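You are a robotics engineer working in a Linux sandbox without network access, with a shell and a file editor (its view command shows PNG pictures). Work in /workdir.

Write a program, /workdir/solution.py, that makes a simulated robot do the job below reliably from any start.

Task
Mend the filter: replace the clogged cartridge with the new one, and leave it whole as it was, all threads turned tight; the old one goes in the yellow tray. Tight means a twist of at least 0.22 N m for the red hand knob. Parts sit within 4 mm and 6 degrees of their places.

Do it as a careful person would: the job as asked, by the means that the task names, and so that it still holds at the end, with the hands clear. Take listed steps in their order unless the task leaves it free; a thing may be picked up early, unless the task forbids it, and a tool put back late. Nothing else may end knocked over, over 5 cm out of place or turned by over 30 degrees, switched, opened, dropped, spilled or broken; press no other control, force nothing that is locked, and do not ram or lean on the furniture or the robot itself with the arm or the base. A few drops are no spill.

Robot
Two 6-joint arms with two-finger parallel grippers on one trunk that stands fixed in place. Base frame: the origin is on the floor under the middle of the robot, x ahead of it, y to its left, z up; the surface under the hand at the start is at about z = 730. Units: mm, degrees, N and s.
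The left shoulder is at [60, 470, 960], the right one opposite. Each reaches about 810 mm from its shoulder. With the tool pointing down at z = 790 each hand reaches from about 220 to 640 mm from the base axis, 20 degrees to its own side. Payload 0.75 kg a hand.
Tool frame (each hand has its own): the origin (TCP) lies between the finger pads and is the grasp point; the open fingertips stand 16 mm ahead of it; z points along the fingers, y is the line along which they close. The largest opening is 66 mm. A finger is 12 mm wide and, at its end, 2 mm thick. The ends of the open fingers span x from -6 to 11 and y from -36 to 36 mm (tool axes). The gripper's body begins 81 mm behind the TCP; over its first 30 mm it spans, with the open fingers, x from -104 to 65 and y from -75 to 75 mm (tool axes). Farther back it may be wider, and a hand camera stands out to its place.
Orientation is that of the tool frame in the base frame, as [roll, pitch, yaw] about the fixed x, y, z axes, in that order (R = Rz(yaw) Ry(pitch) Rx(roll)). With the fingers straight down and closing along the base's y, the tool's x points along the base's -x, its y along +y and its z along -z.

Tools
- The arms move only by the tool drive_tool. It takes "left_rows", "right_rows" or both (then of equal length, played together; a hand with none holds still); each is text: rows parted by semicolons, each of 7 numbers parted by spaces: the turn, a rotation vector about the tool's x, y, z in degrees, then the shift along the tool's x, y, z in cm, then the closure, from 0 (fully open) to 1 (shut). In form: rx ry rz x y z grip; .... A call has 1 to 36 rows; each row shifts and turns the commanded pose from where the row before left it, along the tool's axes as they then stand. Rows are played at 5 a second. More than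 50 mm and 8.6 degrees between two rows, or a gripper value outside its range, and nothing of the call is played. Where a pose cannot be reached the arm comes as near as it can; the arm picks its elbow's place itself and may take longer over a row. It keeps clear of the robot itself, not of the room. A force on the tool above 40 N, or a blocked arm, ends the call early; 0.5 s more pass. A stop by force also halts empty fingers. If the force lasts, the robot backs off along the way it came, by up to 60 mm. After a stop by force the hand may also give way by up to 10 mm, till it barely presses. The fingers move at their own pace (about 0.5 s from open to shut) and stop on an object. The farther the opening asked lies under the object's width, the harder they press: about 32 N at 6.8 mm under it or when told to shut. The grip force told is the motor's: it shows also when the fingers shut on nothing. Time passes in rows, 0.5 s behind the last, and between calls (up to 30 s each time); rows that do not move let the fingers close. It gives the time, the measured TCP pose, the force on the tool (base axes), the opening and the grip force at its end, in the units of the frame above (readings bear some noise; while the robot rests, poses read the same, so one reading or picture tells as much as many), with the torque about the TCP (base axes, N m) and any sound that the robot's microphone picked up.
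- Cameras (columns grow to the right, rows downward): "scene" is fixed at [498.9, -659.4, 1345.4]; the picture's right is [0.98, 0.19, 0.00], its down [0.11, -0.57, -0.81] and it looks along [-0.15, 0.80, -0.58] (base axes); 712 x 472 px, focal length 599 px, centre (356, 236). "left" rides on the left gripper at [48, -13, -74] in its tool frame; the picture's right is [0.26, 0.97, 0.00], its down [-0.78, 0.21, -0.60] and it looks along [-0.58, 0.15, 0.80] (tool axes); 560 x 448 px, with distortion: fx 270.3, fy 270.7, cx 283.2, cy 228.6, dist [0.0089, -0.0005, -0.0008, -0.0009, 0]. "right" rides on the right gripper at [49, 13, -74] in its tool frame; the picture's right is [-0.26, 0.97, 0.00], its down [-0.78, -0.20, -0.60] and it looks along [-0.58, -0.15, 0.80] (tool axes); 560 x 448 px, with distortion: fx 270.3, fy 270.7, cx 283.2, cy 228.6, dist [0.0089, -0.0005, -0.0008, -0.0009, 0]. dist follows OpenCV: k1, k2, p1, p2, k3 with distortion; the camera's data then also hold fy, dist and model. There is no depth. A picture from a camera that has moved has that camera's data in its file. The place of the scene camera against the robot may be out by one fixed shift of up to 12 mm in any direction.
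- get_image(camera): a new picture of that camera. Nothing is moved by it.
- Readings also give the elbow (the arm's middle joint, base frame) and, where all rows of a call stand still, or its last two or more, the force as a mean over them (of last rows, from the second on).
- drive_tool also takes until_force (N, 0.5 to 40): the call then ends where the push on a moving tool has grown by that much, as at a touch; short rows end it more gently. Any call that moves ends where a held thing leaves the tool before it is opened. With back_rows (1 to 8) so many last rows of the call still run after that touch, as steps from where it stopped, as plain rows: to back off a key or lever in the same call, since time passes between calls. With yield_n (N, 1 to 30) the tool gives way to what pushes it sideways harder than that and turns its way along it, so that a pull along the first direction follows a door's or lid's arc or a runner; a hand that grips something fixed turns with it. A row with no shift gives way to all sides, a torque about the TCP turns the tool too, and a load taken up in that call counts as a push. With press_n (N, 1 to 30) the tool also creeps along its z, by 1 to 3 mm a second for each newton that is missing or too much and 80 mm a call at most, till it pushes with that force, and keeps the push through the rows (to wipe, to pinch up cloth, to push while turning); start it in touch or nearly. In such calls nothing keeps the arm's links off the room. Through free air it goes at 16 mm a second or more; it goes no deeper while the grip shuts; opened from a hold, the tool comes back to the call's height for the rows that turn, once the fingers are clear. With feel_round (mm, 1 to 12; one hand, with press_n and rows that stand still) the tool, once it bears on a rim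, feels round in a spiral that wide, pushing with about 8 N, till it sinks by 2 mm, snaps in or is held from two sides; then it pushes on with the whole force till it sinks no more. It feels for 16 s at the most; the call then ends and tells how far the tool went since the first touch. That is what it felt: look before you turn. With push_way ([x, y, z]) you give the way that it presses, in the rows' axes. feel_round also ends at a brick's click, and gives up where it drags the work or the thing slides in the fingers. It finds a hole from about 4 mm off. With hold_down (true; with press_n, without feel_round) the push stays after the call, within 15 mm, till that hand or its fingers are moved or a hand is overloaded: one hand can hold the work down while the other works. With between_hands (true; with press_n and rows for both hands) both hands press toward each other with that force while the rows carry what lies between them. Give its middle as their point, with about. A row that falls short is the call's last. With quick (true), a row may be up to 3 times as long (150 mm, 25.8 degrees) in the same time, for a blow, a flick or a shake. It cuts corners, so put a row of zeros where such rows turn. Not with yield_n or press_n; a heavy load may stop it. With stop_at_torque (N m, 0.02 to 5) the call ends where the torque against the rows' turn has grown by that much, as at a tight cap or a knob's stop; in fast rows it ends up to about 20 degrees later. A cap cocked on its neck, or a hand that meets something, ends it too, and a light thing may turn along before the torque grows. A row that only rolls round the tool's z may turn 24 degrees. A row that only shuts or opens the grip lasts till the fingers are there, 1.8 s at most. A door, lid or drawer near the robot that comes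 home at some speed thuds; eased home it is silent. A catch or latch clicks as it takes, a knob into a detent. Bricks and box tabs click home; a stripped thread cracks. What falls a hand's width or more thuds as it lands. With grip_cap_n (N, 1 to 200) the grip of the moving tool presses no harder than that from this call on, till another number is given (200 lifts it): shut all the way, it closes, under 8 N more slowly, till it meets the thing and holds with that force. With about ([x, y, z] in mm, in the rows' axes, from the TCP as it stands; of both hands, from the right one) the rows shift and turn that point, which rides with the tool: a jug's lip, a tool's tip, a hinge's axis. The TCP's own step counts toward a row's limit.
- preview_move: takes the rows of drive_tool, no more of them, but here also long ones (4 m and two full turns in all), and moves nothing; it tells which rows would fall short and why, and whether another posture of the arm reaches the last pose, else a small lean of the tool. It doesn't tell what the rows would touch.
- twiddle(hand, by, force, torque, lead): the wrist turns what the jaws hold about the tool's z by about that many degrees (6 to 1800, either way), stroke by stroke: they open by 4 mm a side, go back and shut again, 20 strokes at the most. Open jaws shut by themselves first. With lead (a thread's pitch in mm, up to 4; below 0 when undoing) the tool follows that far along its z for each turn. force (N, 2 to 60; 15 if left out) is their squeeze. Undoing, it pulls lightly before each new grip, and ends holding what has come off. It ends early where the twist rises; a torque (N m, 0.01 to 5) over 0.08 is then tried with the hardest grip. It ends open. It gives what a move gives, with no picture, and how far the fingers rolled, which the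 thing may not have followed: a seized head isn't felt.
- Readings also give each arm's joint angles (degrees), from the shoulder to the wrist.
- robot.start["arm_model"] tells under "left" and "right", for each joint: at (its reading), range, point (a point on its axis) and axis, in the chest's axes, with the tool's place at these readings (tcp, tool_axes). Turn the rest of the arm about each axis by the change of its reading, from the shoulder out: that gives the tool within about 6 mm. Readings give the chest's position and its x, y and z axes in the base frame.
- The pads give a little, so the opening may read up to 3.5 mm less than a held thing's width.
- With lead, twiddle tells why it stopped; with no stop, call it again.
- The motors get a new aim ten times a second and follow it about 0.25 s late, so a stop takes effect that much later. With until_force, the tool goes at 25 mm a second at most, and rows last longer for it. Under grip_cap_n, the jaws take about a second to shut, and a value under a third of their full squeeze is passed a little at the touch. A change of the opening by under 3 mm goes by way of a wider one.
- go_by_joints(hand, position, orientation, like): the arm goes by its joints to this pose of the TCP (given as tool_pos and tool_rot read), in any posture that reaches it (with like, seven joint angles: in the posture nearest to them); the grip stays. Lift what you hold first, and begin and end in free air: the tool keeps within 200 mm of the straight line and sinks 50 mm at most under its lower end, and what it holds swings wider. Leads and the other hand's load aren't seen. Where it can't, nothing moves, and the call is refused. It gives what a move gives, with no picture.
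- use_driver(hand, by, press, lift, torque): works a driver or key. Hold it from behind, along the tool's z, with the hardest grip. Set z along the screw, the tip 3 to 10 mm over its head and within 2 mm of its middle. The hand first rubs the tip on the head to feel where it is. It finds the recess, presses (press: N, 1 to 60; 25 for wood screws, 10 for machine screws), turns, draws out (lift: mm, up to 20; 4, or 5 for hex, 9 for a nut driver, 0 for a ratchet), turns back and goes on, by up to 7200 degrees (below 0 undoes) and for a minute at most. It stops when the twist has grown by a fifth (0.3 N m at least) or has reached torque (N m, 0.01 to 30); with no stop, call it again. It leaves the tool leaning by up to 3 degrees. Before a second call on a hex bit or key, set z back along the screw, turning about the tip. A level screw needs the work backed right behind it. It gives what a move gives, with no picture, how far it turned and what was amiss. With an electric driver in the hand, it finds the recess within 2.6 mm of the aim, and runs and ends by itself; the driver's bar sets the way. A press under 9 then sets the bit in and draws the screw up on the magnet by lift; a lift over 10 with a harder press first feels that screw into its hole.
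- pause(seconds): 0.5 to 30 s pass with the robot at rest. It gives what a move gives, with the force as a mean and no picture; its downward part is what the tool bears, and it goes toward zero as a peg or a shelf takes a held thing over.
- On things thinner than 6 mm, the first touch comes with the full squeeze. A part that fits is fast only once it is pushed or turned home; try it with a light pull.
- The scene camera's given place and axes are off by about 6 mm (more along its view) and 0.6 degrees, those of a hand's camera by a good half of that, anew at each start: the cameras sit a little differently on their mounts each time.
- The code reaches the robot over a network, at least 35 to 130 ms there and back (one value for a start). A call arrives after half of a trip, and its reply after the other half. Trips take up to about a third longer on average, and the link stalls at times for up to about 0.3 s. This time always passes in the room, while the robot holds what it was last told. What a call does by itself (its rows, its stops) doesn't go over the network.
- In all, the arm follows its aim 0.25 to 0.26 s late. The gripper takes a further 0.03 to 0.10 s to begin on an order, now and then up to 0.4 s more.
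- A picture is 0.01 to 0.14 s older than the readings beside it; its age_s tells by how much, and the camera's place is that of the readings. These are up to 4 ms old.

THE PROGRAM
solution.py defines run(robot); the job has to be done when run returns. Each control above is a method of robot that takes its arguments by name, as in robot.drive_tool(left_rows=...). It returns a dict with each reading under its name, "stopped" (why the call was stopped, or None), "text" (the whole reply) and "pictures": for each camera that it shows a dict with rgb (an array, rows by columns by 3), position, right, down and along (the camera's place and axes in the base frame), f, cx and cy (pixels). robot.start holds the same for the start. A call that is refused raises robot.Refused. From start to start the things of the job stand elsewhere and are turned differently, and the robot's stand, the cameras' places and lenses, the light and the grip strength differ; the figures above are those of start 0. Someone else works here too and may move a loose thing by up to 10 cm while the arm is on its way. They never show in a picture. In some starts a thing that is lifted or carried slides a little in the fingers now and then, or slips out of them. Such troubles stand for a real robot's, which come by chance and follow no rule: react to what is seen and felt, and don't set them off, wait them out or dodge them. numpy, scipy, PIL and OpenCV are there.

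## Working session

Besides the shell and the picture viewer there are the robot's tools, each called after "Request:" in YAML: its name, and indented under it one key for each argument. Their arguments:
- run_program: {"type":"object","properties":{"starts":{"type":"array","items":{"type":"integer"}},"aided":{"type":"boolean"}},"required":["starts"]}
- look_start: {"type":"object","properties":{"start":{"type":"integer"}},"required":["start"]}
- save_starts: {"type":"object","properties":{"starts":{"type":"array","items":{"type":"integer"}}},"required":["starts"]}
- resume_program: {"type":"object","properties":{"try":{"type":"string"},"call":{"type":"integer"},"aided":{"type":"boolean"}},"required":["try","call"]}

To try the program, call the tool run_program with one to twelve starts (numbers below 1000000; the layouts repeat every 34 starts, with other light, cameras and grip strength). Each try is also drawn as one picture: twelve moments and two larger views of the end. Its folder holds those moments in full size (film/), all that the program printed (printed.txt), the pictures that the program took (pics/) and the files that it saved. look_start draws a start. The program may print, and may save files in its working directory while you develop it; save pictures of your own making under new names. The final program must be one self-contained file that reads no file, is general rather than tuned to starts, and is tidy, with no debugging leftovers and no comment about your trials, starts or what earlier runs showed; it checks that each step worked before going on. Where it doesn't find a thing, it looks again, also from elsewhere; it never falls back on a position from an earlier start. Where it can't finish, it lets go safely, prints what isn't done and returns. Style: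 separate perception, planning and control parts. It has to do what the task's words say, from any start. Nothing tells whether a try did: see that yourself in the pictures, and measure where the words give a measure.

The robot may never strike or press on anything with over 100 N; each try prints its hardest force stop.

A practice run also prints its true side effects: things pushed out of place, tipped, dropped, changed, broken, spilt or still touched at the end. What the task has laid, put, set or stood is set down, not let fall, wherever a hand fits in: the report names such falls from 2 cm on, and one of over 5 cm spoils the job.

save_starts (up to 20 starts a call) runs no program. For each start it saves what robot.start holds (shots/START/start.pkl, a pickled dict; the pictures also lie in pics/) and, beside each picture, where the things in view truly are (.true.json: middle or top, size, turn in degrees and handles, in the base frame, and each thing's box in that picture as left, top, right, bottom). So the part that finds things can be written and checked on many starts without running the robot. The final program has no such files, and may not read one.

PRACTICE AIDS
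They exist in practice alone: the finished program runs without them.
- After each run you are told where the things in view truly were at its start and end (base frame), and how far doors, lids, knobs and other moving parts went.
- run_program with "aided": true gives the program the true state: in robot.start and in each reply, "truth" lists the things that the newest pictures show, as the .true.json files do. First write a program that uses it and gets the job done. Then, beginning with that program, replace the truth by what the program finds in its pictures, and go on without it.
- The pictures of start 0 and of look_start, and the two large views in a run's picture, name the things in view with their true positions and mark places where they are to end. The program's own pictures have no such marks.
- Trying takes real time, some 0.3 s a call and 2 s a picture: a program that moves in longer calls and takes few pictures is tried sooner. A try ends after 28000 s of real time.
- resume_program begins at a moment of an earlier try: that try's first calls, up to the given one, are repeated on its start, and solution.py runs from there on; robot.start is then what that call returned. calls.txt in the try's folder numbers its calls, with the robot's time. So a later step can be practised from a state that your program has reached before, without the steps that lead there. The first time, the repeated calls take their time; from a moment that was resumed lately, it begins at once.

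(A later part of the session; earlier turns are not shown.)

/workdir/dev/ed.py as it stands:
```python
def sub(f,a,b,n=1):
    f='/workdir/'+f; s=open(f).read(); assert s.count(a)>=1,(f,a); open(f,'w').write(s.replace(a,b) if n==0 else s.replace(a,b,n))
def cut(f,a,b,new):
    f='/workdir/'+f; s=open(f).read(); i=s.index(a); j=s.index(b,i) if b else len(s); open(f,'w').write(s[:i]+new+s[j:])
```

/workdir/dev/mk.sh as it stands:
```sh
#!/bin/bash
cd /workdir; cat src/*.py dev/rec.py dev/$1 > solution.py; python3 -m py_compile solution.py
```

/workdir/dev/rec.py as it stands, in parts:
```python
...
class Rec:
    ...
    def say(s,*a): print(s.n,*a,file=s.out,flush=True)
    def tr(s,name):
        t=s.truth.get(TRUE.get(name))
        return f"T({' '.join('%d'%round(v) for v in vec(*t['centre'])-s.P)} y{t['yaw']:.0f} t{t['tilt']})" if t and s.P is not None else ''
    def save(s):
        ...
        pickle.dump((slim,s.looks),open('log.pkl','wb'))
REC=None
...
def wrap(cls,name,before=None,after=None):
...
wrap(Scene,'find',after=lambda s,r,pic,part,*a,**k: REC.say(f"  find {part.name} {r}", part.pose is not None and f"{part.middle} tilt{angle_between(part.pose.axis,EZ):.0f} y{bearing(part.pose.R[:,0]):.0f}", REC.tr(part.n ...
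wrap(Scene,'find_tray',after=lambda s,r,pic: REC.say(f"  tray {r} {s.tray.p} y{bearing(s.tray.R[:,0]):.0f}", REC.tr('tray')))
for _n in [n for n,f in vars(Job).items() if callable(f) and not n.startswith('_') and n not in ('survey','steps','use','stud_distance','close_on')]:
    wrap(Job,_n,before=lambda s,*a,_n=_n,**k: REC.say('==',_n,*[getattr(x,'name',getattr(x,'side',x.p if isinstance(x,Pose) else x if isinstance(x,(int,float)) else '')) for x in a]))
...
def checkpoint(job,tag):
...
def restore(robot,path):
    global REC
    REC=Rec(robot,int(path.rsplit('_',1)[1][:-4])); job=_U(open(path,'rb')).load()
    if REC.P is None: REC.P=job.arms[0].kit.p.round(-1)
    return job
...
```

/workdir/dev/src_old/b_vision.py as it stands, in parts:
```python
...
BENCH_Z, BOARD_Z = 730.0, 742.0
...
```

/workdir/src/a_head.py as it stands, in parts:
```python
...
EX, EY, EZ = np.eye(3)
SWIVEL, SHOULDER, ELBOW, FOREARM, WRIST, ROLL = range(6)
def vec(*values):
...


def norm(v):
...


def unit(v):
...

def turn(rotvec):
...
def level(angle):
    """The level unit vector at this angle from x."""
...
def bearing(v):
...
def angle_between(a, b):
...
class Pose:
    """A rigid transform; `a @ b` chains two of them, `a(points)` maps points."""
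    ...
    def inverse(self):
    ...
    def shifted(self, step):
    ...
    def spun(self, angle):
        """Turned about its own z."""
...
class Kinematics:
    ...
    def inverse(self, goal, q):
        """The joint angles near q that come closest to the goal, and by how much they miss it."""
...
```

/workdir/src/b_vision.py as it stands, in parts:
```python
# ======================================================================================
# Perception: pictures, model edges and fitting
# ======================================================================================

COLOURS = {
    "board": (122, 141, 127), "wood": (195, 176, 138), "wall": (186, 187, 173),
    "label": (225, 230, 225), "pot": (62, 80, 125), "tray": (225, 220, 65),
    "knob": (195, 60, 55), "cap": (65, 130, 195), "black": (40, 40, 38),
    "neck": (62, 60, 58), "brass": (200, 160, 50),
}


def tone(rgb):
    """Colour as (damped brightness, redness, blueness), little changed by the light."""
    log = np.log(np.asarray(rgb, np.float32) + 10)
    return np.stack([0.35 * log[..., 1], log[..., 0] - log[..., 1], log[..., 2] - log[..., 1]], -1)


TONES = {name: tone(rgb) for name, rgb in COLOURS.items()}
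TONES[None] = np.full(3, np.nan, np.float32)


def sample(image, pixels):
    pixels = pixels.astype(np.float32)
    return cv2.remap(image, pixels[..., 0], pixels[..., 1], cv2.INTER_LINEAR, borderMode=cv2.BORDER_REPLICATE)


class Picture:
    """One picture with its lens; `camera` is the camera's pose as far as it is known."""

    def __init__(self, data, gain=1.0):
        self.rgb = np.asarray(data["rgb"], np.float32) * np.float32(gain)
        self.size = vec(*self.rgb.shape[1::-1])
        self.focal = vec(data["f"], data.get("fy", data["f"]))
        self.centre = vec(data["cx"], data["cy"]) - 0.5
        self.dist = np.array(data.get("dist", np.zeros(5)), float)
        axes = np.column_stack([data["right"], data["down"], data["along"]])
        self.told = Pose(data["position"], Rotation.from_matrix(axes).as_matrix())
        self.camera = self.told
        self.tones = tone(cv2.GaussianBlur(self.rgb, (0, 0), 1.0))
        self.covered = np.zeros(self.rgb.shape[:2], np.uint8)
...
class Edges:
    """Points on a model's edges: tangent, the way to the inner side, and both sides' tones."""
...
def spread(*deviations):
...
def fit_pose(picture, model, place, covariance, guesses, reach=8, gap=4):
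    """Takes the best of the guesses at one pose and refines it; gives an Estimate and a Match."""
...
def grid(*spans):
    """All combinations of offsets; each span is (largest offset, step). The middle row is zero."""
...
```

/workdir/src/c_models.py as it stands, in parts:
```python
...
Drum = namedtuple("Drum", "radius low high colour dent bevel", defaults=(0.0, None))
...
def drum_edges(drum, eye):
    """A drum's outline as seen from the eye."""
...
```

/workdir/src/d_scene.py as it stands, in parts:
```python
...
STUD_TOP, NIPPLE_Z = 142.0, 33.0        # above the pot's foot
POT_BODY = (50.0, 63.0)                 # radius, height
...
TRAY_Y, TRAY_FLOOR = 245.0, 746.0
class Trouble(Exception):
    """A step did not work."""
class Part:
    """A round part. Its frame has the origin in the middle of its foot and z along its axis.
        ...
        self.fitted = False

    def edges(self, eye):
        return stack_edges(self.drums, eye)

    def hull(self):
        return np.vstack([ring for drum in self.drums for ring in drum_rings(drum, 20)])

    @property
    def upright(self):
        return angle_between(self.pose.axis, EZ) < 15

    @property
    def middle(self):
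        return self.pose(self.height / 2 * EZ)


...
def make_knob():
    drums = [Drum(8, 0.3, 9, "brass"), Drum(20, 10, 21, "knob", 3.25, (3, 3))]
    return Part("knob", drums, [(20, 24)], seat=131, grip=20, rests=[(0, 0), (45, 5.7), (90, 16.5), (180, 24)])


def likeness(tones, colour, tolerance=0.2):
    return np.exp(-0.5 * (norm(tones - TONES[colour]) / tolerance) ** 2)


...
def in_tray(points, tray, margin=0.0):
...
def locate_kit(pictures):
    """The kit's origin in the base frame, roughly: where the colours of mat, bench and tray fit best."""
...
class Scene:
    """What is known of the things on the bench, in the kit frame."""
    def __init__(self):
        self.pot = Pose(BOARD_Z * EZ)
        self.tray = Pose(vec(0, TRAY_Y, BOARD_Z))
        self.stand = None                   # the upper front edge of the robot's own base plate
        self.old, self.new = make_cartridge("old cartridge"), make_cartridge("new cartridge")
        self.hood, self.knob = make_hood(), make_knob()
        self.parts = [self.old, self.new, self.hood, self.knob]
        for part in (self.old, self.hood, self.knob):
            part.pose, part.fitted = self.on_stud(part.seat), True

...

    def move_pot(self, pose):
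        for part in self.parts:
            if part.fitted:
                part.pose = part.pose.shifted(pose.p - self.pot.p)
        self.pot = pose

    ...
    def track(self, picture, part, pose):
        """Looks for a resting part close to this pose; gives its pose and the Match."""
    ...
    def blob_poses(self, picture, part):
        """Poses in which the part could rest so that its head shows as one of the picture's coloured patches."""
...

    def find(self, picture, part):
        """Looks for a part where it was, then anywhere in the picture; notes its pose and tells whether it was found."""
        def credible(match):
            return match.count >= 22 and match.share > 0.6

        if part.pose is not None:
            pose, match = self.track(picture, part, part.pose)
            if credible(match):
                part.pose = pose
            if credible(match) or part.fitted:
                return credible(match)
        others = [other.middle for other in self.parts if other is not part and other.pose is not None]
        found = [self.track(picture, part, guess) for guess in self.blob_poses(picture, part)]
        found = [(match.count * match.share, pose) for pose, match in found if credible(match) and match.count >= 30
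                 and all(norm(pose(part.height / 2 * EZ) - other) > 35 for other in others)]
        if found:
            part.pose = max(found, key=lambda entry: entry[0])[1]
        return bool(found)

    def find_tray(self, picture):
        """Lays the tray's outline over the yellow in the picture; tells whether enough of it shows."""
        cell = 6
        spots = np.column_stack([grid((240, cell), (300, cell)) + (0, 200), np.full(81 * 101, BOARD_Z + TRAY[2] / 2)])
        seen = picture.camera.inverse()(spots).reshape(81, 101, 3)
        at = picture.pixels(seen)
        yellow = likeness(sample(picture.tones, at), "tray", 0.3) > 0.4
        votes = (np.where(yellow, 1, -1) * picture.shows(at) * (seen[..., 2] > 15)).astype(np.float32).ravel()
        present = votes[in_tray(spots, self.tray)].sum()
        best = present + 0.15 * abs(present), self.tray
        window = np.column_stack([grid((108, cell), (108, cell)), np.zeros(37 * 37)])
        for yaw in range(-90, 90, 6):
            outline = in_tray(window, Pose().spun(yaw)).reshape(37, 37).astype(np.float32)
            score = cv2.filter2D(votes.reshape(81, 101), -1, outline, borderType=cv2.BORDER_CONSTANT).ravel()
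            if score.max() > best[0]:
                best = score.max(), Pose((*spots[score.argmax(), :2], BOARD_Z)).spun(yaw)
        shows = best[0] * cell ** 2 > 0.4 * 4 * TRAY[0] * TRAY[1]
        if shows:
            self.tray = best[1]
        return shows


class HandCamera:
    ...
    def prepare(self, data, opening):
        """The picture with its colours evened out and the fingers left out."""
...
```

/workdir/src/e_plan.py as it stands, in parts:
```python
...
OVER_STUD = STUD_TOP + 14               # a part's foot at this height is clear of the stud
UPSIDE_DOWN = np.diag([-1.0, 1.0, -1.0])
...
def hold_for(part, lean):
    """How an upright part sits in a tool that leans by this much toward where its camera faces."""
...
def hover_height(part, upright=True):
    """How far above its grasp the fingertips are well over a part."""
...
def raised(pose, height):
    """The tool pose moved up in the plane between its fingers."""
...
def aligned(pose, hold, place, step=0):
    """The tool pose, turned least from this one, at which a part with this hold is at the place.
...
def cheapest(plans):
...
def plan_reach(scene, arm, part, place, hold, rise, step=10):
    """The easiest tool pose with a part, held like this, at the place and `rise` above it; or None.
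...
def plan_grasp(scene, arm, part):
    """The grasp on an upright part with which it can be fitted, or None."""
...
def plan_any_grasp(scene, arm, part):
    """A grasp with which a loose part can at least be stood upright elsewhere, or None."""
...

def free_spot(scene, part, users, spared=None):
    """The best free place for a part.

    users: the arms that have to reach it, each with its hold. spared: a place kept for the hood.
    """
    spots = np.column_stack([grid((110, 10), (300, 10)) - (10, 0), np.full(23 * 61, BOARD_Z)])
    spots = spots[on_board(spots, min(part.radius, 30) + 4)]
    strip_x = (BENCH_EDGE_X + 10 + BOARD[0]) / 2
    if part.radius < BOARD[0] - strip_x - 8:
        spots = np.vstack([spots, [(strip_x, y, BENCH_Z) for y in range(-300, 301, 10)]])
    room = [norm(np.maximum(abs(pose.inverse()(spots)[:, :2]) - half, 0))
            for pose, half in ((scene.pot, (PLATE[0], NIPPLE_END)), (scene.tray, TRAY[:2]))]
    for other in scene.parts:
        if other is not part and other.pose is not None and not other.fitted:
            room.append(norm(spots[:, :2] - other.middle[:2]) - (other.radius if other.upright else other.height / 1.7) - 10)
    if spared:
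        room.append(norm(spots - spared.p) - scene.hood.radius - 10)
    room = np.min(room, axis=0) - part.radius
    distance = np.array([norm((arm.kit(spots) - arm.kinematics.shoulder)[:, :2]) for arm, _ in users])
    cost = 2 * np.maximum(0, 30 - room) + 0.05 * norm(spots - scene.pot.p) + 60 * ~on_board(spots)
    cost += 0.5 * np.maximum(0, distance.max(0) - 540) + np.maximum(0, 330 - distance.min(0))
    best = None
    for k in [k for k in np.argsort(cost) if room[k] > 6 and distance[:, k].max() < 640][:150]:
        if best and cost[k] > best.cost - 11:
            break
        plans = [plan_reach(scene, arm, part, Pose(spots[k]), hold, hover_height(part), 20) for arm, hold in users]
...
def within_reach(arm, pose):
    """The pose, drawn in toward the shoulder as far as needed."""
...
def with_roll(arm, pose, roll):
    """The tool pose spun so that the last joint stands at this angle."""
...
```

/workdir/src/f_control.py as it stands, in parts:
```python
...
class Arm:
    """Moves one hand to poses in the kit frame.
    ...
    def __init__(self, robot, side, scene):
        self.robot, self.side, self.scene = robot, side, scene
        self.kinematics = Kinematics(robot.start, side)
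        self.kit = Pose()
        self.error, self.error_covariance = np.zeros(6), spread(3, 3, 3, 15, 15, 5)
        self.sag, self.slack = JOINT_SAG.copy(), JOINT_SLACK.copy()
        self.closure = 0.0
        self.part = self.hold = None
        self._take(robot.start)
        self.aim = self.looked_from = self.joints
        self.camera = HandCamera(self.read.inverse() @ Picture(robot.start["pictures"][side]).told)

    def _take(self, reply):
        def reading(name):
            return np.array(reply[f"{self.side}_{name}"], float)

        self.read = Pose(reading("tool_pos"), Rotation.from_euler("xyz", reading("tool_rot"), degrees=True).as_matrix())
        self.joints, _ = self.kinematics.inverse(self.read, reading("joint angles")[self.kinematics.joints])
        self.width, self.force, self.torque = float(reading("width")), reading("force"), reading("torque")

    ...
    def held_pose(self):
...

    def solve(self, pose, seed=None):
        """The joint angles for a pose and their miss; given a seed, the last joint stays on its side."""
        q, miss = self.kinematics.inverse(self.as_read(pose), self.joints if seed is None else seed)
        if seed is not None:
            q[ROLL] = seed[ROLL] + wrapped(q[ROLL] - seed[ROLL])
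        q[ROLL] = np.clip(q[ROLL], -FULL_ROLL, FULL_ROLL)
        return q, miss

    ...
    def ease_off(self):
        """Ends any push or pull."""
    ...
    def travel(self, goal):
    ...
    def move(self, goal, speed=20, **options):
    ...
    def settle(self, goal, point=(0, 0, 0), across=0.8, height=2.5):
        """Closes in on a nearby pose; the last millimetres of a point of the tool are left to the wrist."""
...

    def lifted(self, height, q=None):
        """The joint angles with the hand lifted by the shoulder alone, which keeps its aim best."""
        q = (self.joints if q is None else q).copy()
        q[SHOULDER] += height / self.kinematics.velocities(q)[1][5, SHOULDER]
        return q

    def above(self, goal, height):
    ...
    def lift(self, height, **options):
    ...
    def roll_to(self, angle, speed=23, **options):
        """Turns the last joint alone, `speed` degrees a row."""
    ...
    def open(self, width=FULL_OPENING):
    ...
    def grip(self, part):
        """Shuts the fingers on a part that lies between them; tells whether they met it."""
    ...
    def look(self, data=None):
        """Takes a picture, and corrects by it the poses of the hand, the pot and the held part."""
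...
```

View /tmp/m.png

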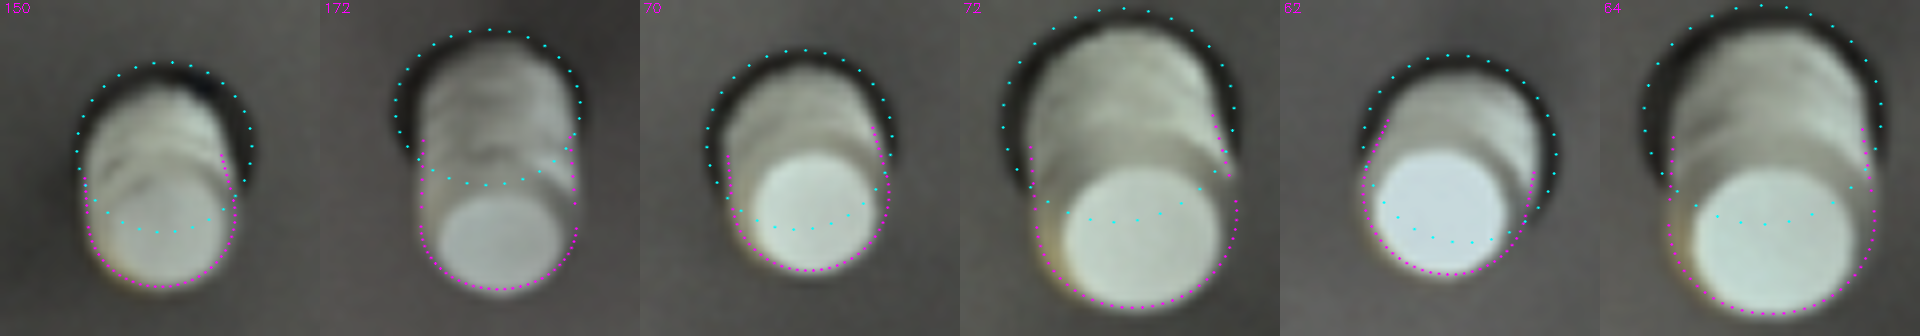

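```bash
cd /workdir && rm -rf dev/src_v3 && cp -r src dev/src_v3 && python3 - <<'E'
exec(open('/workdir/dev/ed.py').read())
sub('src/b_vision.py','"neck": (62, 60, 58), "brass": (200, 160, 50),','"neck": (62, 60, 58), "brass": (200, 160, 50), "steel": (170, 170, 165),')
sub('src/d_scene.py','Drum(20, 10, 21, "knob", 3.25, (3, 3))','Drum(20.1, 10, 21, "knob", 3.25, (3, 3))')
sub('src/d_scene.py','''def likeness(''','''def make_nipple():
    return Part("nipple", [Drum(6.5, 0, 19, "brass")], [(7, 19)], grip=16)


def stud_edges(eye):
    """The outline of the stud's tip against the hood's neck, in the hood's frame."""
    edges = drum_edges(Drum(4, 78, 87, "steel", 0, (1, 1)), eye)
    return Edges(edges.points, edges.tangents, edges.inward, "steel", "neck")[edges.points[:, 2] > 78.5]


def likeness(''')
sub('src/d_scene.py','''        self.stand = None  ''','''        self.stud_play = np.zeros(3)        # from the fitted hood's axis to the stud's
        self.stand = None  ''')
sub('src/d_scene.py','''    def move_pot(self, pose):''','''    def over_stud(self, pose):
        return norm((pose.p - self.pot.p)[:2]) < 20

    def rise(self, part, pose=None):
        """How far a part on the stud is above its seat."""
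        return (pose or part.pose).p[2] - self.pot.p[2] - part.seat

    def move_pot(self, pose):''')
cut('src/d_scene.py','    def find(self, picture, part):','    def find_tray','''    def find(self, picture, part):
        """Looks for a part where it was, then anywhere in the picture; notes its pose and tells whether it was found."""
        guesses = [part.pose] if part.pose else []
        if part.pose and self.over_stud(part.pose):
            guesses.append(self.on_stud(part.seat))
        for guess in guesses:
            pose, match = self.track(picture, part, guess)
            if match.count >= 22 and match.share > 0.6:
                part.pose, part.fitted = pose, self.over_stud(pose)
                return True
        others = [other.middle for other in self.parts if other is not part and other.pose]
        found = [self.track(picture, part, guess) for guess in self.blob_poses(picture, part)]
        found = [(match.count * match.share, pose) for pose, match in found if match.count >= 30 and match.share > 0.6
                 and all(norm(pose(part.height / 2 * EZ) - other) > 35 for other in others)]
        if found:
            part.pose, part.fitted = max(found, key=lambda entry: entry[0])[1], False
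        return bool(found)

    def find_stud(self, picture):
        """Where the stud's foot seems to be from this camera: by the fitted hood if it shows, else by the pot."""
        if self.hood.fitted:
            neck, match = self.track(picture, self.hood, self.hood.pose)
            if match.count >= 22 and match.share > 0.7:
                place = picture.camera.inverse().__matmul__
                stud, match = fit_pose(picture, stud_edges, place, spread(.01, .01, .01, 1, 1, .1), [neck], 3)
                if match.count >= 25 and norm(stud.pose.p - neck.p) < 1.5:
                    self.stud_play = stud.pose.p - neck.p
                return Pose((*(neck.p + self.stud_play)[:2], BOARD_Z))
        return self.on_stud(0)

    def find_pot(self, picture):
        """Looks for the pot's plate near its last place, then farther off; tells whether it was found."""
        place = picture.camera.inverse().__matmul__
        for reach, step, yaws in ((12, 2, (6, 3)), (108, 6, (30, 6))):
            guesses = [self.pot.spun(yaw).shifted((x, y, 0)) for x, y, yaw in grid((reach, step), (reach, step), yaws)]
            pot, match = fit_pose(picture, pot_edges, place, spread(.01, .01, 5, 6, 6, .01), guesses, 8)
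            if match.count >= 25 and match.share > 0.6:
                self.move_pot(pot.pose)
                return True
        return False

''')
cut('src/e_plan.py','def free_spot','    spots = np.column_stack','''def plan_pot_grasp(scene, arm, nipple):
    """A grasp on one of the pot's nipples, or None."""
    places = [scene.pot @ Pose((0, side * POT_BODY[0], NIPPLE_Z), turn(-90 * side * EX)) for side in (-1, 1)]
    return cheapest(plan_reach(scene, arm, nipple, place, hold_for(nipple, lean), 50, 90)
                    for place in places for lean in (-50, -45, -40))


def free_spot(scene, part, users, spared=()):
    """The best free place for a part.

    users: the arms that have to reach it, each with its hold. spared: other parts, each with a place kept for it.
    """
''')
sub('src/e_plan.py','''    if spared:
        room.append(norm(spots - spared.p) - scene.hood.radius - 10)
''','''    room += [norm(spots - place.p) - other.radius - 10 for other, place in spared]
''')
sub('src/f_control.py','''    def lifted(self, height, q=None):''','''    def drag(self, shift):
        """Moves a heavy thing that is held; the aim goes ahead as far as its friction needs."""
        goal, lead = self.pose.shifted(shift), np.zeros(3)
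        for _ in range(5):
            if not self.move(goal.shifted(lead), 5, free=False):
                break
            left = (goal.p - self.pose.p) @ unit(shift)
            if left < 1:
                break
            lead += unit(shift) * min(left, 8)
        self.ease_off()

    def lifted(self, height, q=None):''')
sub('src/f_control.py','''    def solve(self, pose, seed=None):''','''    @property
    def twist(self):
        """The torque that the held thing sets against being screwed in."""
        return float(-self.torque @ self.read.axis)

    def solve(self, pose, seed=None):''')
open('/workdir/src/g_job.py','w').write('''# ======================================================================================
# Control: the job
# ======================================================================================

STAND_EDGE = vec(185, 0, 860)           # the upper front edge of the robot's base plate, base frame
PARKING = vec(300, 420, 1030)           # of the left hand, base frame
KNOB_REACH = 568.0                      # the stud's largest level distance from the shoulder
THREAD_LENGTH, LEAD_IN = 8.0, 3.0
TIGHT = 0.35
STROKE_START, STROKE_END = 150.0, 165.0
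SEEK = [np.zeros(3)] * 2 + [level(angle) for angle in (0, 120, 240, 60, 180, 300)]


class Job:
    """The steps of the repair. The near arm works at the pot; the other one passes cartridges on."""

    def __init__(self, robot):
        self.robot, self.scene = robot, Scene()
        self.arms = [Arm(robot, side, self.scene) for side in ("left", "right")]
        self.near, self.parked = None, []
        self.handled = None                 # the part that was last reached for
        self.pot_home = None

    # ---- looking ---------------------------------------------------------------------

    def find_kit(self):
        data = self.robot.start["pictures"]
        for shift in (vec(-30, 0, 30), vec(0, 40, 0), vec(0, -80, 0)):
            pictures = self.locate_hands(data)
            if all(picture.located for picture in pictures):
                break
            for arm in self.arms:
                arm.move(arm.pose.shifted(shift))
            data = {name: self.robot.get_image(camera=name)["pictures"][name] for name in ("left", "right", "scene")}
        else:
            raise Trouble("the kit's board is not to be seen")
        origin = self.arms[0].kit.p - np.mean([arm.error[3:] for arm in self.arms], axis=0) * (1, 1, 0)
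        for arm in self.arms:
            arm.kit, arm.error = Pose(origin), arm.error + np.r_[0, 0, 0, origin - arm.kit.p]
        self.scene.stand, self.pot_home = STAND_EDGE - origin, self.scene.pot.p
        self.near = min(self.arms, key=lambda arm: norm(self.to_shoulder(arm)) + 20 * (arm.side == "left"))
        self.scene.find_tray(pictures[0])
        if not self.scene.find(pictures[1], self.scene.new):
            self.search(self.scene.new)

    def locate_hands(self, data):
        pictures = [arm.camera.prepare(data[arm.side], arm.width) for arm in self.arms]
        origin = locate_kit(pictures + [Picture(data["scene"])])
        for arm in self.arms:
            arm.place_kit(Pose(origin))
        return [arm.look(data[arm.side]) for arm in self.arms]

    def to_shoulder(self, arm):
        """The level way from the stud to the arm's shoulder."""
        return (arm.kinematics.shoulder - arm.kit(self.scene.pot.p)) * (1, 1, 0)

    def survey(self, y):
        """Pictures of the bench from above, first of the part around this y."""
        views = [(arm, arm.kit.inverse()(vec(330, sign * side_y, 1020)), heading)
                 for arm, sign in zip(self.arms, (1, -1)) for side_y, heading in ((120, 0), (220, 25), (300, -25))]
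        for arm, place, heading in sorted(views, key=lambda view: abs(view[1][1] - y)):
            if not arm.part:
                self.use(arm)
                arm.travel(Pose(place, turn(heading * EZ) @ UPSIDE_DOWN))
                picture = arm.look()
                if picture.located:
                    yield picture

    def search(self, part):
        for picture in self.survey(part.pose.p[1] if part.pose else -200):
            if part.fitted:
                self.scene.find_pot(picture)
            if self.scene.find(picture, part):
                return
        raise Trouble(f"the {part.name} is not to be seen")

    # ---- handling --------------------------------------------------------------------

    def park(self, arm):
        if arm not in self.parked:
            place = arm.kit.inverse()(PARKING * (1, 1 if arm.side == "left" else -1, 1))
            arm.travel(with_roll(arm, Pose(place, UPSIDE_DOWN), arm.joints[ROLL]))
            self.parked.append(arm)

    def use(self, arm):
        """Clears the bench for this arm."""
        self.park(self.arms[arm is self.arms[0]])
        self.parked = [other for other in self.parked if other is not arm]

    def pick(self, arm, part, plan):
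        """Grips a part; tells whether it was still where the plan has it."""
        self.use(arm)
        self.handled = part
        arm.open()
        expected = part.pose = plan.pose @ plan.hold
        arm.travel(raised(plan.pose, hover_height(part, part.upright)))
        if not self.scene.find(arm.look(), part):
            self.search(part)
            return False
        if norm(part.pose.p - expected.p) > 15 or angle_between(part.pose.axis, expected.axis) > 15:
            return False
        arm.move(aligned(plan.pose, plan.hold, part.pose, part.step), 12)
        self.scene.find(arm.look(), part)
        self.close_on(arm, part, plan.hold)
        return True

    def close_on(self, arm, part, hold):
        goal = aligned(arm.pose, hold, part.pose, part.step)
        if norm(goal.p - arm.pose.p) > 12:
            raise Trouble(f"the fingers did not get round the {part.name}")
        arm.settle(goal, across=1.5 if part.fitted else 2)
        if not arm.grip(part):
            raise Trouble(f"the fingers missed the {part.name}")

    def hover(self, arm, place):
        """Brings the held part over a place; gives the picture from there."""
        plan = plan_reach(self.scene, arm, arm.part, place, arm.hold, hover_height(arm.part))
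        if plan is None:
            raise Trouble(f"the place for the {arm.part.name} is out of reach")
        arm.travel(raised(plan.pose, hover_height(arm.part)))
        return arm.look()

    def set_down(self, arm, place):
        """Stands the part that hovers over a place on it; gives the picture after letting go."""
        part = arm.part
        arm.move(aligned(arm.pose, arm.hold, place).shifted(-5 * EZ), 9, free=False)
        if arm.held_pose.p[2] > place.p[2] + 3:
            arm.lift(-min(arm.held_pose.p[2] - place.p[2] + 4, 10), free=False)
        if arm.held_pose.p[2] > place.p[2] + 10:
            raise Trouble(f"something is in the way of the {part.name}")
        self.release(arm)
        part.pose = Pose((*part.pose.p[:2], place.p[2]), part.pose.R)
        picture = arm.look()
        if not self.scene.find(picture, part) or not part.upright:
            raise Trouble(f"the {part.name} does not stand where it was put")
        return picture

    def stand_aside(self, arm, takers=(), spared=()):
        """Stands the held part on a free place, from which the takers can grasp it too."""
        part = arm.part
        users = [(arm, arm.hold)] + [(taker, hold_for(part, part.lean)) for taker in takers]
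        place = free_spot(self.scene, part, users, spared)
        self.hover(arm, place)
        self.set_down(arm, place)

    def release(self, arm):
        """Opens the fingers and lifts them off the part."""
        height = hover_height(arm.part) + 3 if arm.part else 40
        arm.open()
        arm.move(within_reach(arm, raised(arm.pose, height)))

    def lift_off(self, arm):
        """Lifts the held part clear of what it stands on, or of the stud."""
        part, on_stud = arm.part, self.scene.over_stud(arm.held_pose)
        height = self.scene.on_stud(OVER_STUD).p[2] - arm.held_pose.p[2] if on_stud else 30
        goal = arm.pose.shifted(max(height, 0) * EZ)
        arm.move(goal, 14, free=not on_stud)
        if arm.pose.p[2] < goal.p[2] - 8:
            arm.move(goal.shifted(8 * EZ))
        if arm.pose.p[2] < goal.p[2] - 10:
            raise Trouble(f"the {part.name} does not come up")
        part.fitted = False

    def pass_on(self, part, taker):
        """Stands a loose part upright where the taker can grasp it."""
        arm = next((arm for arm in self.arms if arm.part is part), None)
        if arm is None:
            plans = {arm: plan_any_grasp(self.scene, arm, part) for arm in self.arms}
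            if not any(plans.values()):
                raise Trouble(f"the {part.name} is out of reach")
            arm = min(filter(plans.get, self.arms), key=lambda arm: plans[arm].cost)
            if not self.pick(arm, part, plans[arm]):
                return
            self.lift_off(arm)
        self.stand_aside(arm, [taker])

    def fetch(self, part, arm):
        """Ends with the part lifted in this arm's fingers, held so that it can be fitted."""
        for _ in range(6):
            if arm.part is part and angle_between(arm.hold.axis, hold_for(part, part.lean).axis) < 12:
                return
            plan = None if any(other.part is part for other in self.arms) else plan_grasp(self.scene, arm, part)
            if plan is None and part.fitted:
                raise Trouble(f"the {part.name} is out of reach")
            if plan is None:
                self.pass_on(part, arm)
            elif self.pick(arm, part, plan):
                if part.fitted and part is self.scene.knob:
                    self.unscrew(arm)
                self.lift_off(arm)
        raise Trouble(f"the {part.name} could not be picked up")

    def slide_pot(self, goal, tolerance):
        """Slides the pot on its mat, by one of its nipples."""
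        scene, nipple = self.scene, make_nipple()
        for _ in range(3):
            if norm(goal - scene.pot.p) < tolerance:
                return
            plans = {arm: plan_pot_grasp(scene, arm, nipple) for arm in self.arms}
            if not any(plans.values()):
                raise Trouble("the pot's nipples are out of reach")
            arm = min(filter(plans.get, self.arms), key=lambda arm: plans[arm].cost)
            grasp, hold = scene.pot.inverse() @ plans[arm].pose, plans[arm].hold
            self.use(arm)
            arm.travel(raised(scene.pot @ grasp, 50))
            arm.look()
            arm.move(scene.pot @ grasp, 10)
            arm.look()
            nipple.pose = scene.pot @ grasp @ hold
            self.close_on(arm, nipple, hold)
            before = arm.pose
            arm.drag(goal - scene.pot.p)
            scene.move_pot(scene.pot.shifted((arm.pose.p - before.p) * (1, 1, 0)))
            self.release(arm)
            scene.find_pot(arm.look())
        if norm(goal - scene.pot.p) > 2 * tolerance:
            raise Trouble("the pot does not slide to its place")

    # ---- the stud --------------------------------------------------------------------

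    def bring_over_stud(self, arm):
        part, scene = arm.part, self.scene
        plan = plan_reach(scene, arm, part, scene.on_stud(part.seat), arm.hold, OVER_STUD - part.seat)
        if plan is None:
            raise Trouble("the stud is out of reach")
        pose = with_roll(arm, plan.pose, STROKE_END) if part is scene.knob else plan.pose
        arm.travel(aligned(pose, arm.hold, scene.on_stud(OVER_STUD)))
        arm.look()

    def thread_on(self, arm, offset, across):
        """Lowers the held part on the stud's tip, aiming off by `offset`; gives how far it has sunk over it."""
        part, scene = arm.part, self.scene
        entry = (STUD_TOP - part.bore) * EZ

        def ready(stud):
            return arm.above(aligned(arm.pose, arm.hold, stud.shifted(entry + offset)), 5)

        if abs(arm.held_pose.p[2] - BOARD_Z - entry[2] - 5) > 3:
            arm.move(ready(scene.on_stud(0)), 12)
        arm.settle(ready(scene.find_stud(arm.look())), arm.hold(part.bore * EZ), across)
        arm.lift(BOARD_Z + entry[2] - 8 - arm.held_pose.p[2], free=False)
        return BOARD_Z + entry[2] - arm.held_pose.p[2]

    def draw_off(self, arm):
        """Lifts the held part just over the stud's tip."""
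        arm.lift(BOARD_Z + STUD_TOP - arm.part.bore + 5 - arm.held_pose.p[2])

    def fit(self, part):
        """Puts the cartridge or the hood over the stud and down on its seat."""
        arm, scene = self.near, self.scene
        if part.fitted and abs(scene.rise(part)) < 3:
            return
        self.fetch(part, arm)
        self.bring_over_stud(arm)
        for offset in SEEK:
            if self.thread_on(arm, 3 * offset, 1.2) > 3.5:
                break
            self.draw_off(arm)
        else:
            raise Trouble(f"the {part.name} does not go over the stud")
        for lean in (0, 2, -2):
            seat = scene.on_stud(part.seat - 4)
            arm.move(aligned(arm.pose, arm.hold, Pose(seat.p, turn(lean * arm.pose.R[:, 1]))), 10, free=False)
            if scene.rise(part, arm.held_pose) < 4:
                break
            arm.lift(10)
            arm.look()
        else:
            raise Trouble(f"the {part.name} does not go down on its seat")
        part.fitted = True
        self.release(arm)
        picture = arm.look()
        if not scene.find(picture, part) or not part.fitted or abs(scene.rise(part)) > 3:
            raise Trouble(f"the {part.name} does not sit right")
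        scene.find_stud(picture)

    # ---- the knob's thread -----------------------------------------------------------

    def regrip(self, arm, roll):
        """Lets go of the knob on its stud, turns the hand to about this roll and grips again."""
        knob = self.scene.knob
        hold = hold_for(knob, 0)
        arm.open(52)
        arm.roll_to(arm.solve(aligned(with_roll(arm, arm.pose, roll), hold, knob.pose, knob.step))[0][ROLL])
        if not self.scene.find(arm.look(), knob) or not knob.fitted:
            raise Trouble("the knob is not to be seen on its stud")
        self.close_on(arm, knob, hold)

    def comes_free(self, arm):
        """Pulls lightly at the knob."""
        before = arm.pose.p[2]
        arm.lift(5, free=False)
        if arm.pose.p[2] - before > 2.5:
            return True
        arm.ease_off()
        return False

    def unscrew(self, arm):
        for _ in range(14):
            if arm.joints[ROLL] > 0:
                self.regrip(arm, -STROKE_START)
            rise = self.scene.rise(self.scene.knob)
            arm.roll_to(STROKE_END)
            if rise > THREAD_LENGTH / 2 and self.comes_free(arm):
                return
        raise Trouble("the knob does not come off")

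    def start_thread(self, arm):
        """Sets the held knob on the stud and gives it its first turn."""
        self.bring_over_stud(arm)
        least = 0
        for offset in SEEK:
            sunk = self.thread_on(arm, 1.8 * offset, 0.7)
            least = min(least, sunk)
            if least + 1.3 < sunk < LEAD_IN + 2.5:
                arm.roll_to(-STROKE_END)
                if not self.comes_free(arm):
                    arm.part.fitted = True
                    return
            self.draw_off(arm)
            arm.roll_to(STROKE_END)
        self.lift_off(arm)
        self.stand_aside(arm)
        raise Trouble("the knob does not take the thread")

    # ---- the steps -------------------------------------------------------------------

    def bring_pot_in_reach(self):
        way = self.to_shoulder(self.near)
        if norm(way) > KNOB_REACH:
            shift = way[1] - np.sign(way[1]) * np.sqrt(max((KNOB_REACH - 2) ** 2 - way[0] ** 2, 0))
            self.slide_pot(self.scene.pot.p + shift * EY, 5)

    def spare_places(self, part):
        """The places that have to stay free when this part is put aside."""
        scene, spared = self.scene, []
        if part is not scene.old and (self.near is not self.arms[0] or not plan_grasp(scene, self.near, scene.new)):
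            users = [(arm, hold_for(scene.old, scene.old.lean)) for arm in self.arms]
            spared.append((scene.old, free_spot(scene, scene.old, users)))
        if part is scene.knob:
            spared.append((scene.hood, free_spot(scene, scene.hood, [(self.near, hold_for(scene.hood, scene.hood.lean))], spared)))
        return spared

    def take_off(self, part, takers=()):
        if part.fitted or self.near.part is part:
            self.fetch(part, self.near)
            self.stand_aside(self.near, takers, self.spare_places(part))

    def discard_old(self):
        old, scene, left = self.scene.old, self.scene, self.arms[0]
        if self.near is not left:
            self.take_off(old, [left])
        if left.part is old or not in_tray(old.middle, scene.tray, 15):
            self.fetch(old, left)
            for _ in range(3):
                place = Pose((*scene.tray.p[:2], TRAY_FLOOR))
                scene.find_tray(self.hover(left, place))
                if in_tray(place.p, scene.tray, old.radius + 15):
                    break
            scene.find_tray(self.set_down(left, place))
        if not in_tray(old.middle, scene.tray, 15):
            raise Trouble("the old cartridge is not in the tray")

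    def screw_on_knob(self):
        arm, scene, knob = self.near, self.scene, self.scene.knob
        if not knob.fitted:
            self.fetch(knob, arm)
            self.start_thread(arm)

    def steps(self):
        scene = self.scene
        return [
            ("find the kit", self.find_kit),
            ("bring the pot in reach", self.bring_pot_in_reach),
            ("take off the knob", lambda: self.take_off(scene.knob)),
            ("take off the hood", lambda: self.take_off(scene.hood)),
            ("put the old cartridge in the tray", self.discard_old),
            ("fit the new cartridge", lambda: self.fit(scene.new)),
            ("fit the hood", lambda: self.fit(scene.hood)),
            ("screw on the knob", self.screw_on_knob),
        ]


def run(robot):
    for name, step in Job(robot).steps():
        step()
''')
sub('src/f_control.py','''        self.kit = Pose()
        self.error, self.error_covariance = np.zeros(6), spread(3, 3, 3, 15, 15, 5)
''','''        self.place_kit(Pose())
''')
sub('src/f_control.py','''    def _take(self, reply):''','''    def place_kit(self, kit):
        """Takes the kit frame to be roughly at this pose in the base frame."""
        self.kit, self.error, self.error_covariance = kit, np.zeros(6), spread(3, 3, 3, 15, 15, 5)

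    def _take(self, reply):''')
sub('dev/rec.py',"'use','stud_distance','close_on'","'use','to_shoulder','close_on','locate_hands','spare_places','release'")
sub('dev/rec.py',"wrap(Scene,'find_tray'","wrap(Scene,'find_stud',after=lambda s,r,pic: s.hood.fitted and REC.say(f'  stud {r.p} play {s.stud_play}'))\nwrap(Scene,'find_pot',after=lambda s,r,pic: REC.say(f'  find_pot {r} {s.pot.p} y{bearing(s.pot.R[:,0]):.1f}',REC.tr('pot')))\nwrap(Scene,'find_tray'")
sub('dev/rec.py',"    if REC.P is None:","    fresh=Job(robot) if 0 else Scene()\n    for a,b in zip(job.scene.parts,fresh.parts): a.drums,a.head=b.drums,b.head\n    for k,v in vars(fresh).items(): vars(job.scene).setdefault(k,v)\n    for k,v in dict(handled=None,pot_home=BOARD_Z*EZ).items(): vars(job).setdefault(k,v)\n    if REC.P is None:")
E
cat > dev/e6.py <<'E'
def run(robot):
    job=restore(robot,'/workdir/runs/010_start33/ck_150.pkl')
    arm,knob,scene=job.near,job.scene.knob,job.scene
    try:
        scene.find_stud(arm.look())
        job.screw_on_knob()
        checkpoint(job,'started')
        for k in range(10):
            job.regrip(arm,STROKE_START)
            checkpoint(job,'regripped')
            if not arm.roll_to(-STROKE_END,speed=23 if scene.rise(knob)>2.3 else 5,stop_at_torque=0.1): break
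        checkpoint(job,'seated')
        for k in range(25):
            arm.roll_to(arm.aim[ROLL]-2)
            if abs(arm.twist)>0.42 or arm.aim[ROLL]<-168: break
        arm.look()
        for k in range(22):
            arm.roll_to(arm.aim[ROLL]+2)
        arm.look()
    except Exception: REC.say(traceback.format_exc()); print(traceback.format_exc()[-400:])
    finally: REC.save()
E
dev/mk.sh e6.py
```

```text
(no output)
```

Request:
resume_program:
  try: "010_start33"
  call: 150
  aided: true

```text
start 33: the program ran to its end; ended at 425 s after 96 calls; force stops 0; side effects: filter knob is still touched; picture: runs/012_start33/film.png
truly, at the start (base frame, mm): new cartridge middle [470.0, -54.0, 784.0], turned -153.0 degrees; filter hood middle [420.0, 150.0, 834.0], turned -90.0 degrees; red hand knob middle [420.0, 150.0, 885.0], turned -90.0 degrees; clogged cartridge middle [420.0, 150.0, 804.0], turned -90.0 degrees; yellow tray top [420.0, 395.0, 746.0], turned -90.0 degrees; yellow tray middle [420.0, 395.0, 757.0], turned -90.0 degrees; dust filter pot middle [420.0, 150.0, 813.0], turned -90.0 degrees; filter kit board middle [410.0, 150.0, 736.0], turned -90.0 degrees
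truly, at the end (base frame, mm): new cartridge middle [420.0, 148.0, 804.0], turned -135.0 degrees; filter hood middle [419.0, 148.0, 834.0], turned -91.0 degrees; red hand knob middle [420.0, 149.0, 885.0], turned 15.0 degrees; clogged cartridge middle [423.0, 394.0, 788.0], turned -70.0 degrees; yellow tray top [420.0, 395.0, 746.0], turned -90.0 degrees; dust filter pot middle [420.0, 149.0, 813.0], turned -91.0 degrees; filter kit board middle [410.0, 150.0, 736.0], turned -90.0 degrees; yellow tray middle [420.0, 395.0, 757.0], turned -90.0 degrees; blue mailer left inner wall middle [115.0, -586.0, 731.0], turned to 0.0 degrees (shut 90.0, open 0.0); blue mailer left lid wing middle [290.0, -675.0, 731.0], turned to 0.0 degrees (shut 90.0, open 0.0); blue mailer left back ear middle [202.0, -665.0, 731.0], turned to 0.0 degrees (shut 90.0, open 0.0)
truly, parts that move: blue mailer left inner wall turns from 90 (shut) to 0 (open) degrees: 0 at the start, 0 to 0 on the way, 0 at the end; blue mailer left lid wing turns from 90 (shut) to 0 (open) degrees: 0 at the start, 0 to 0 on the way, 0 at the end; blue mailer left back ear turns from 90 (shut) to 0 (open) degrees: 0 at the start, 0 to 0 on the way, 0 at the end; blue mailer left outer wall turns from 90 (shut) to 0 (open) degrees: -0 at the start, -0 to -0 on the way, -0 at the end
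checkpoint started call 168 t 295.3
checkpoint regripped call 173 t 303.3
checkpoint regripped call 179 t 315.0
checkpoint regripped call 185 t 327.1
checkpoint regripped call 191 t 339.5
checkpoint regripped call 197 t 352.6
checkpoint regripped call 203 t 375.4
checkpoint seated call 205 t 387.1
```

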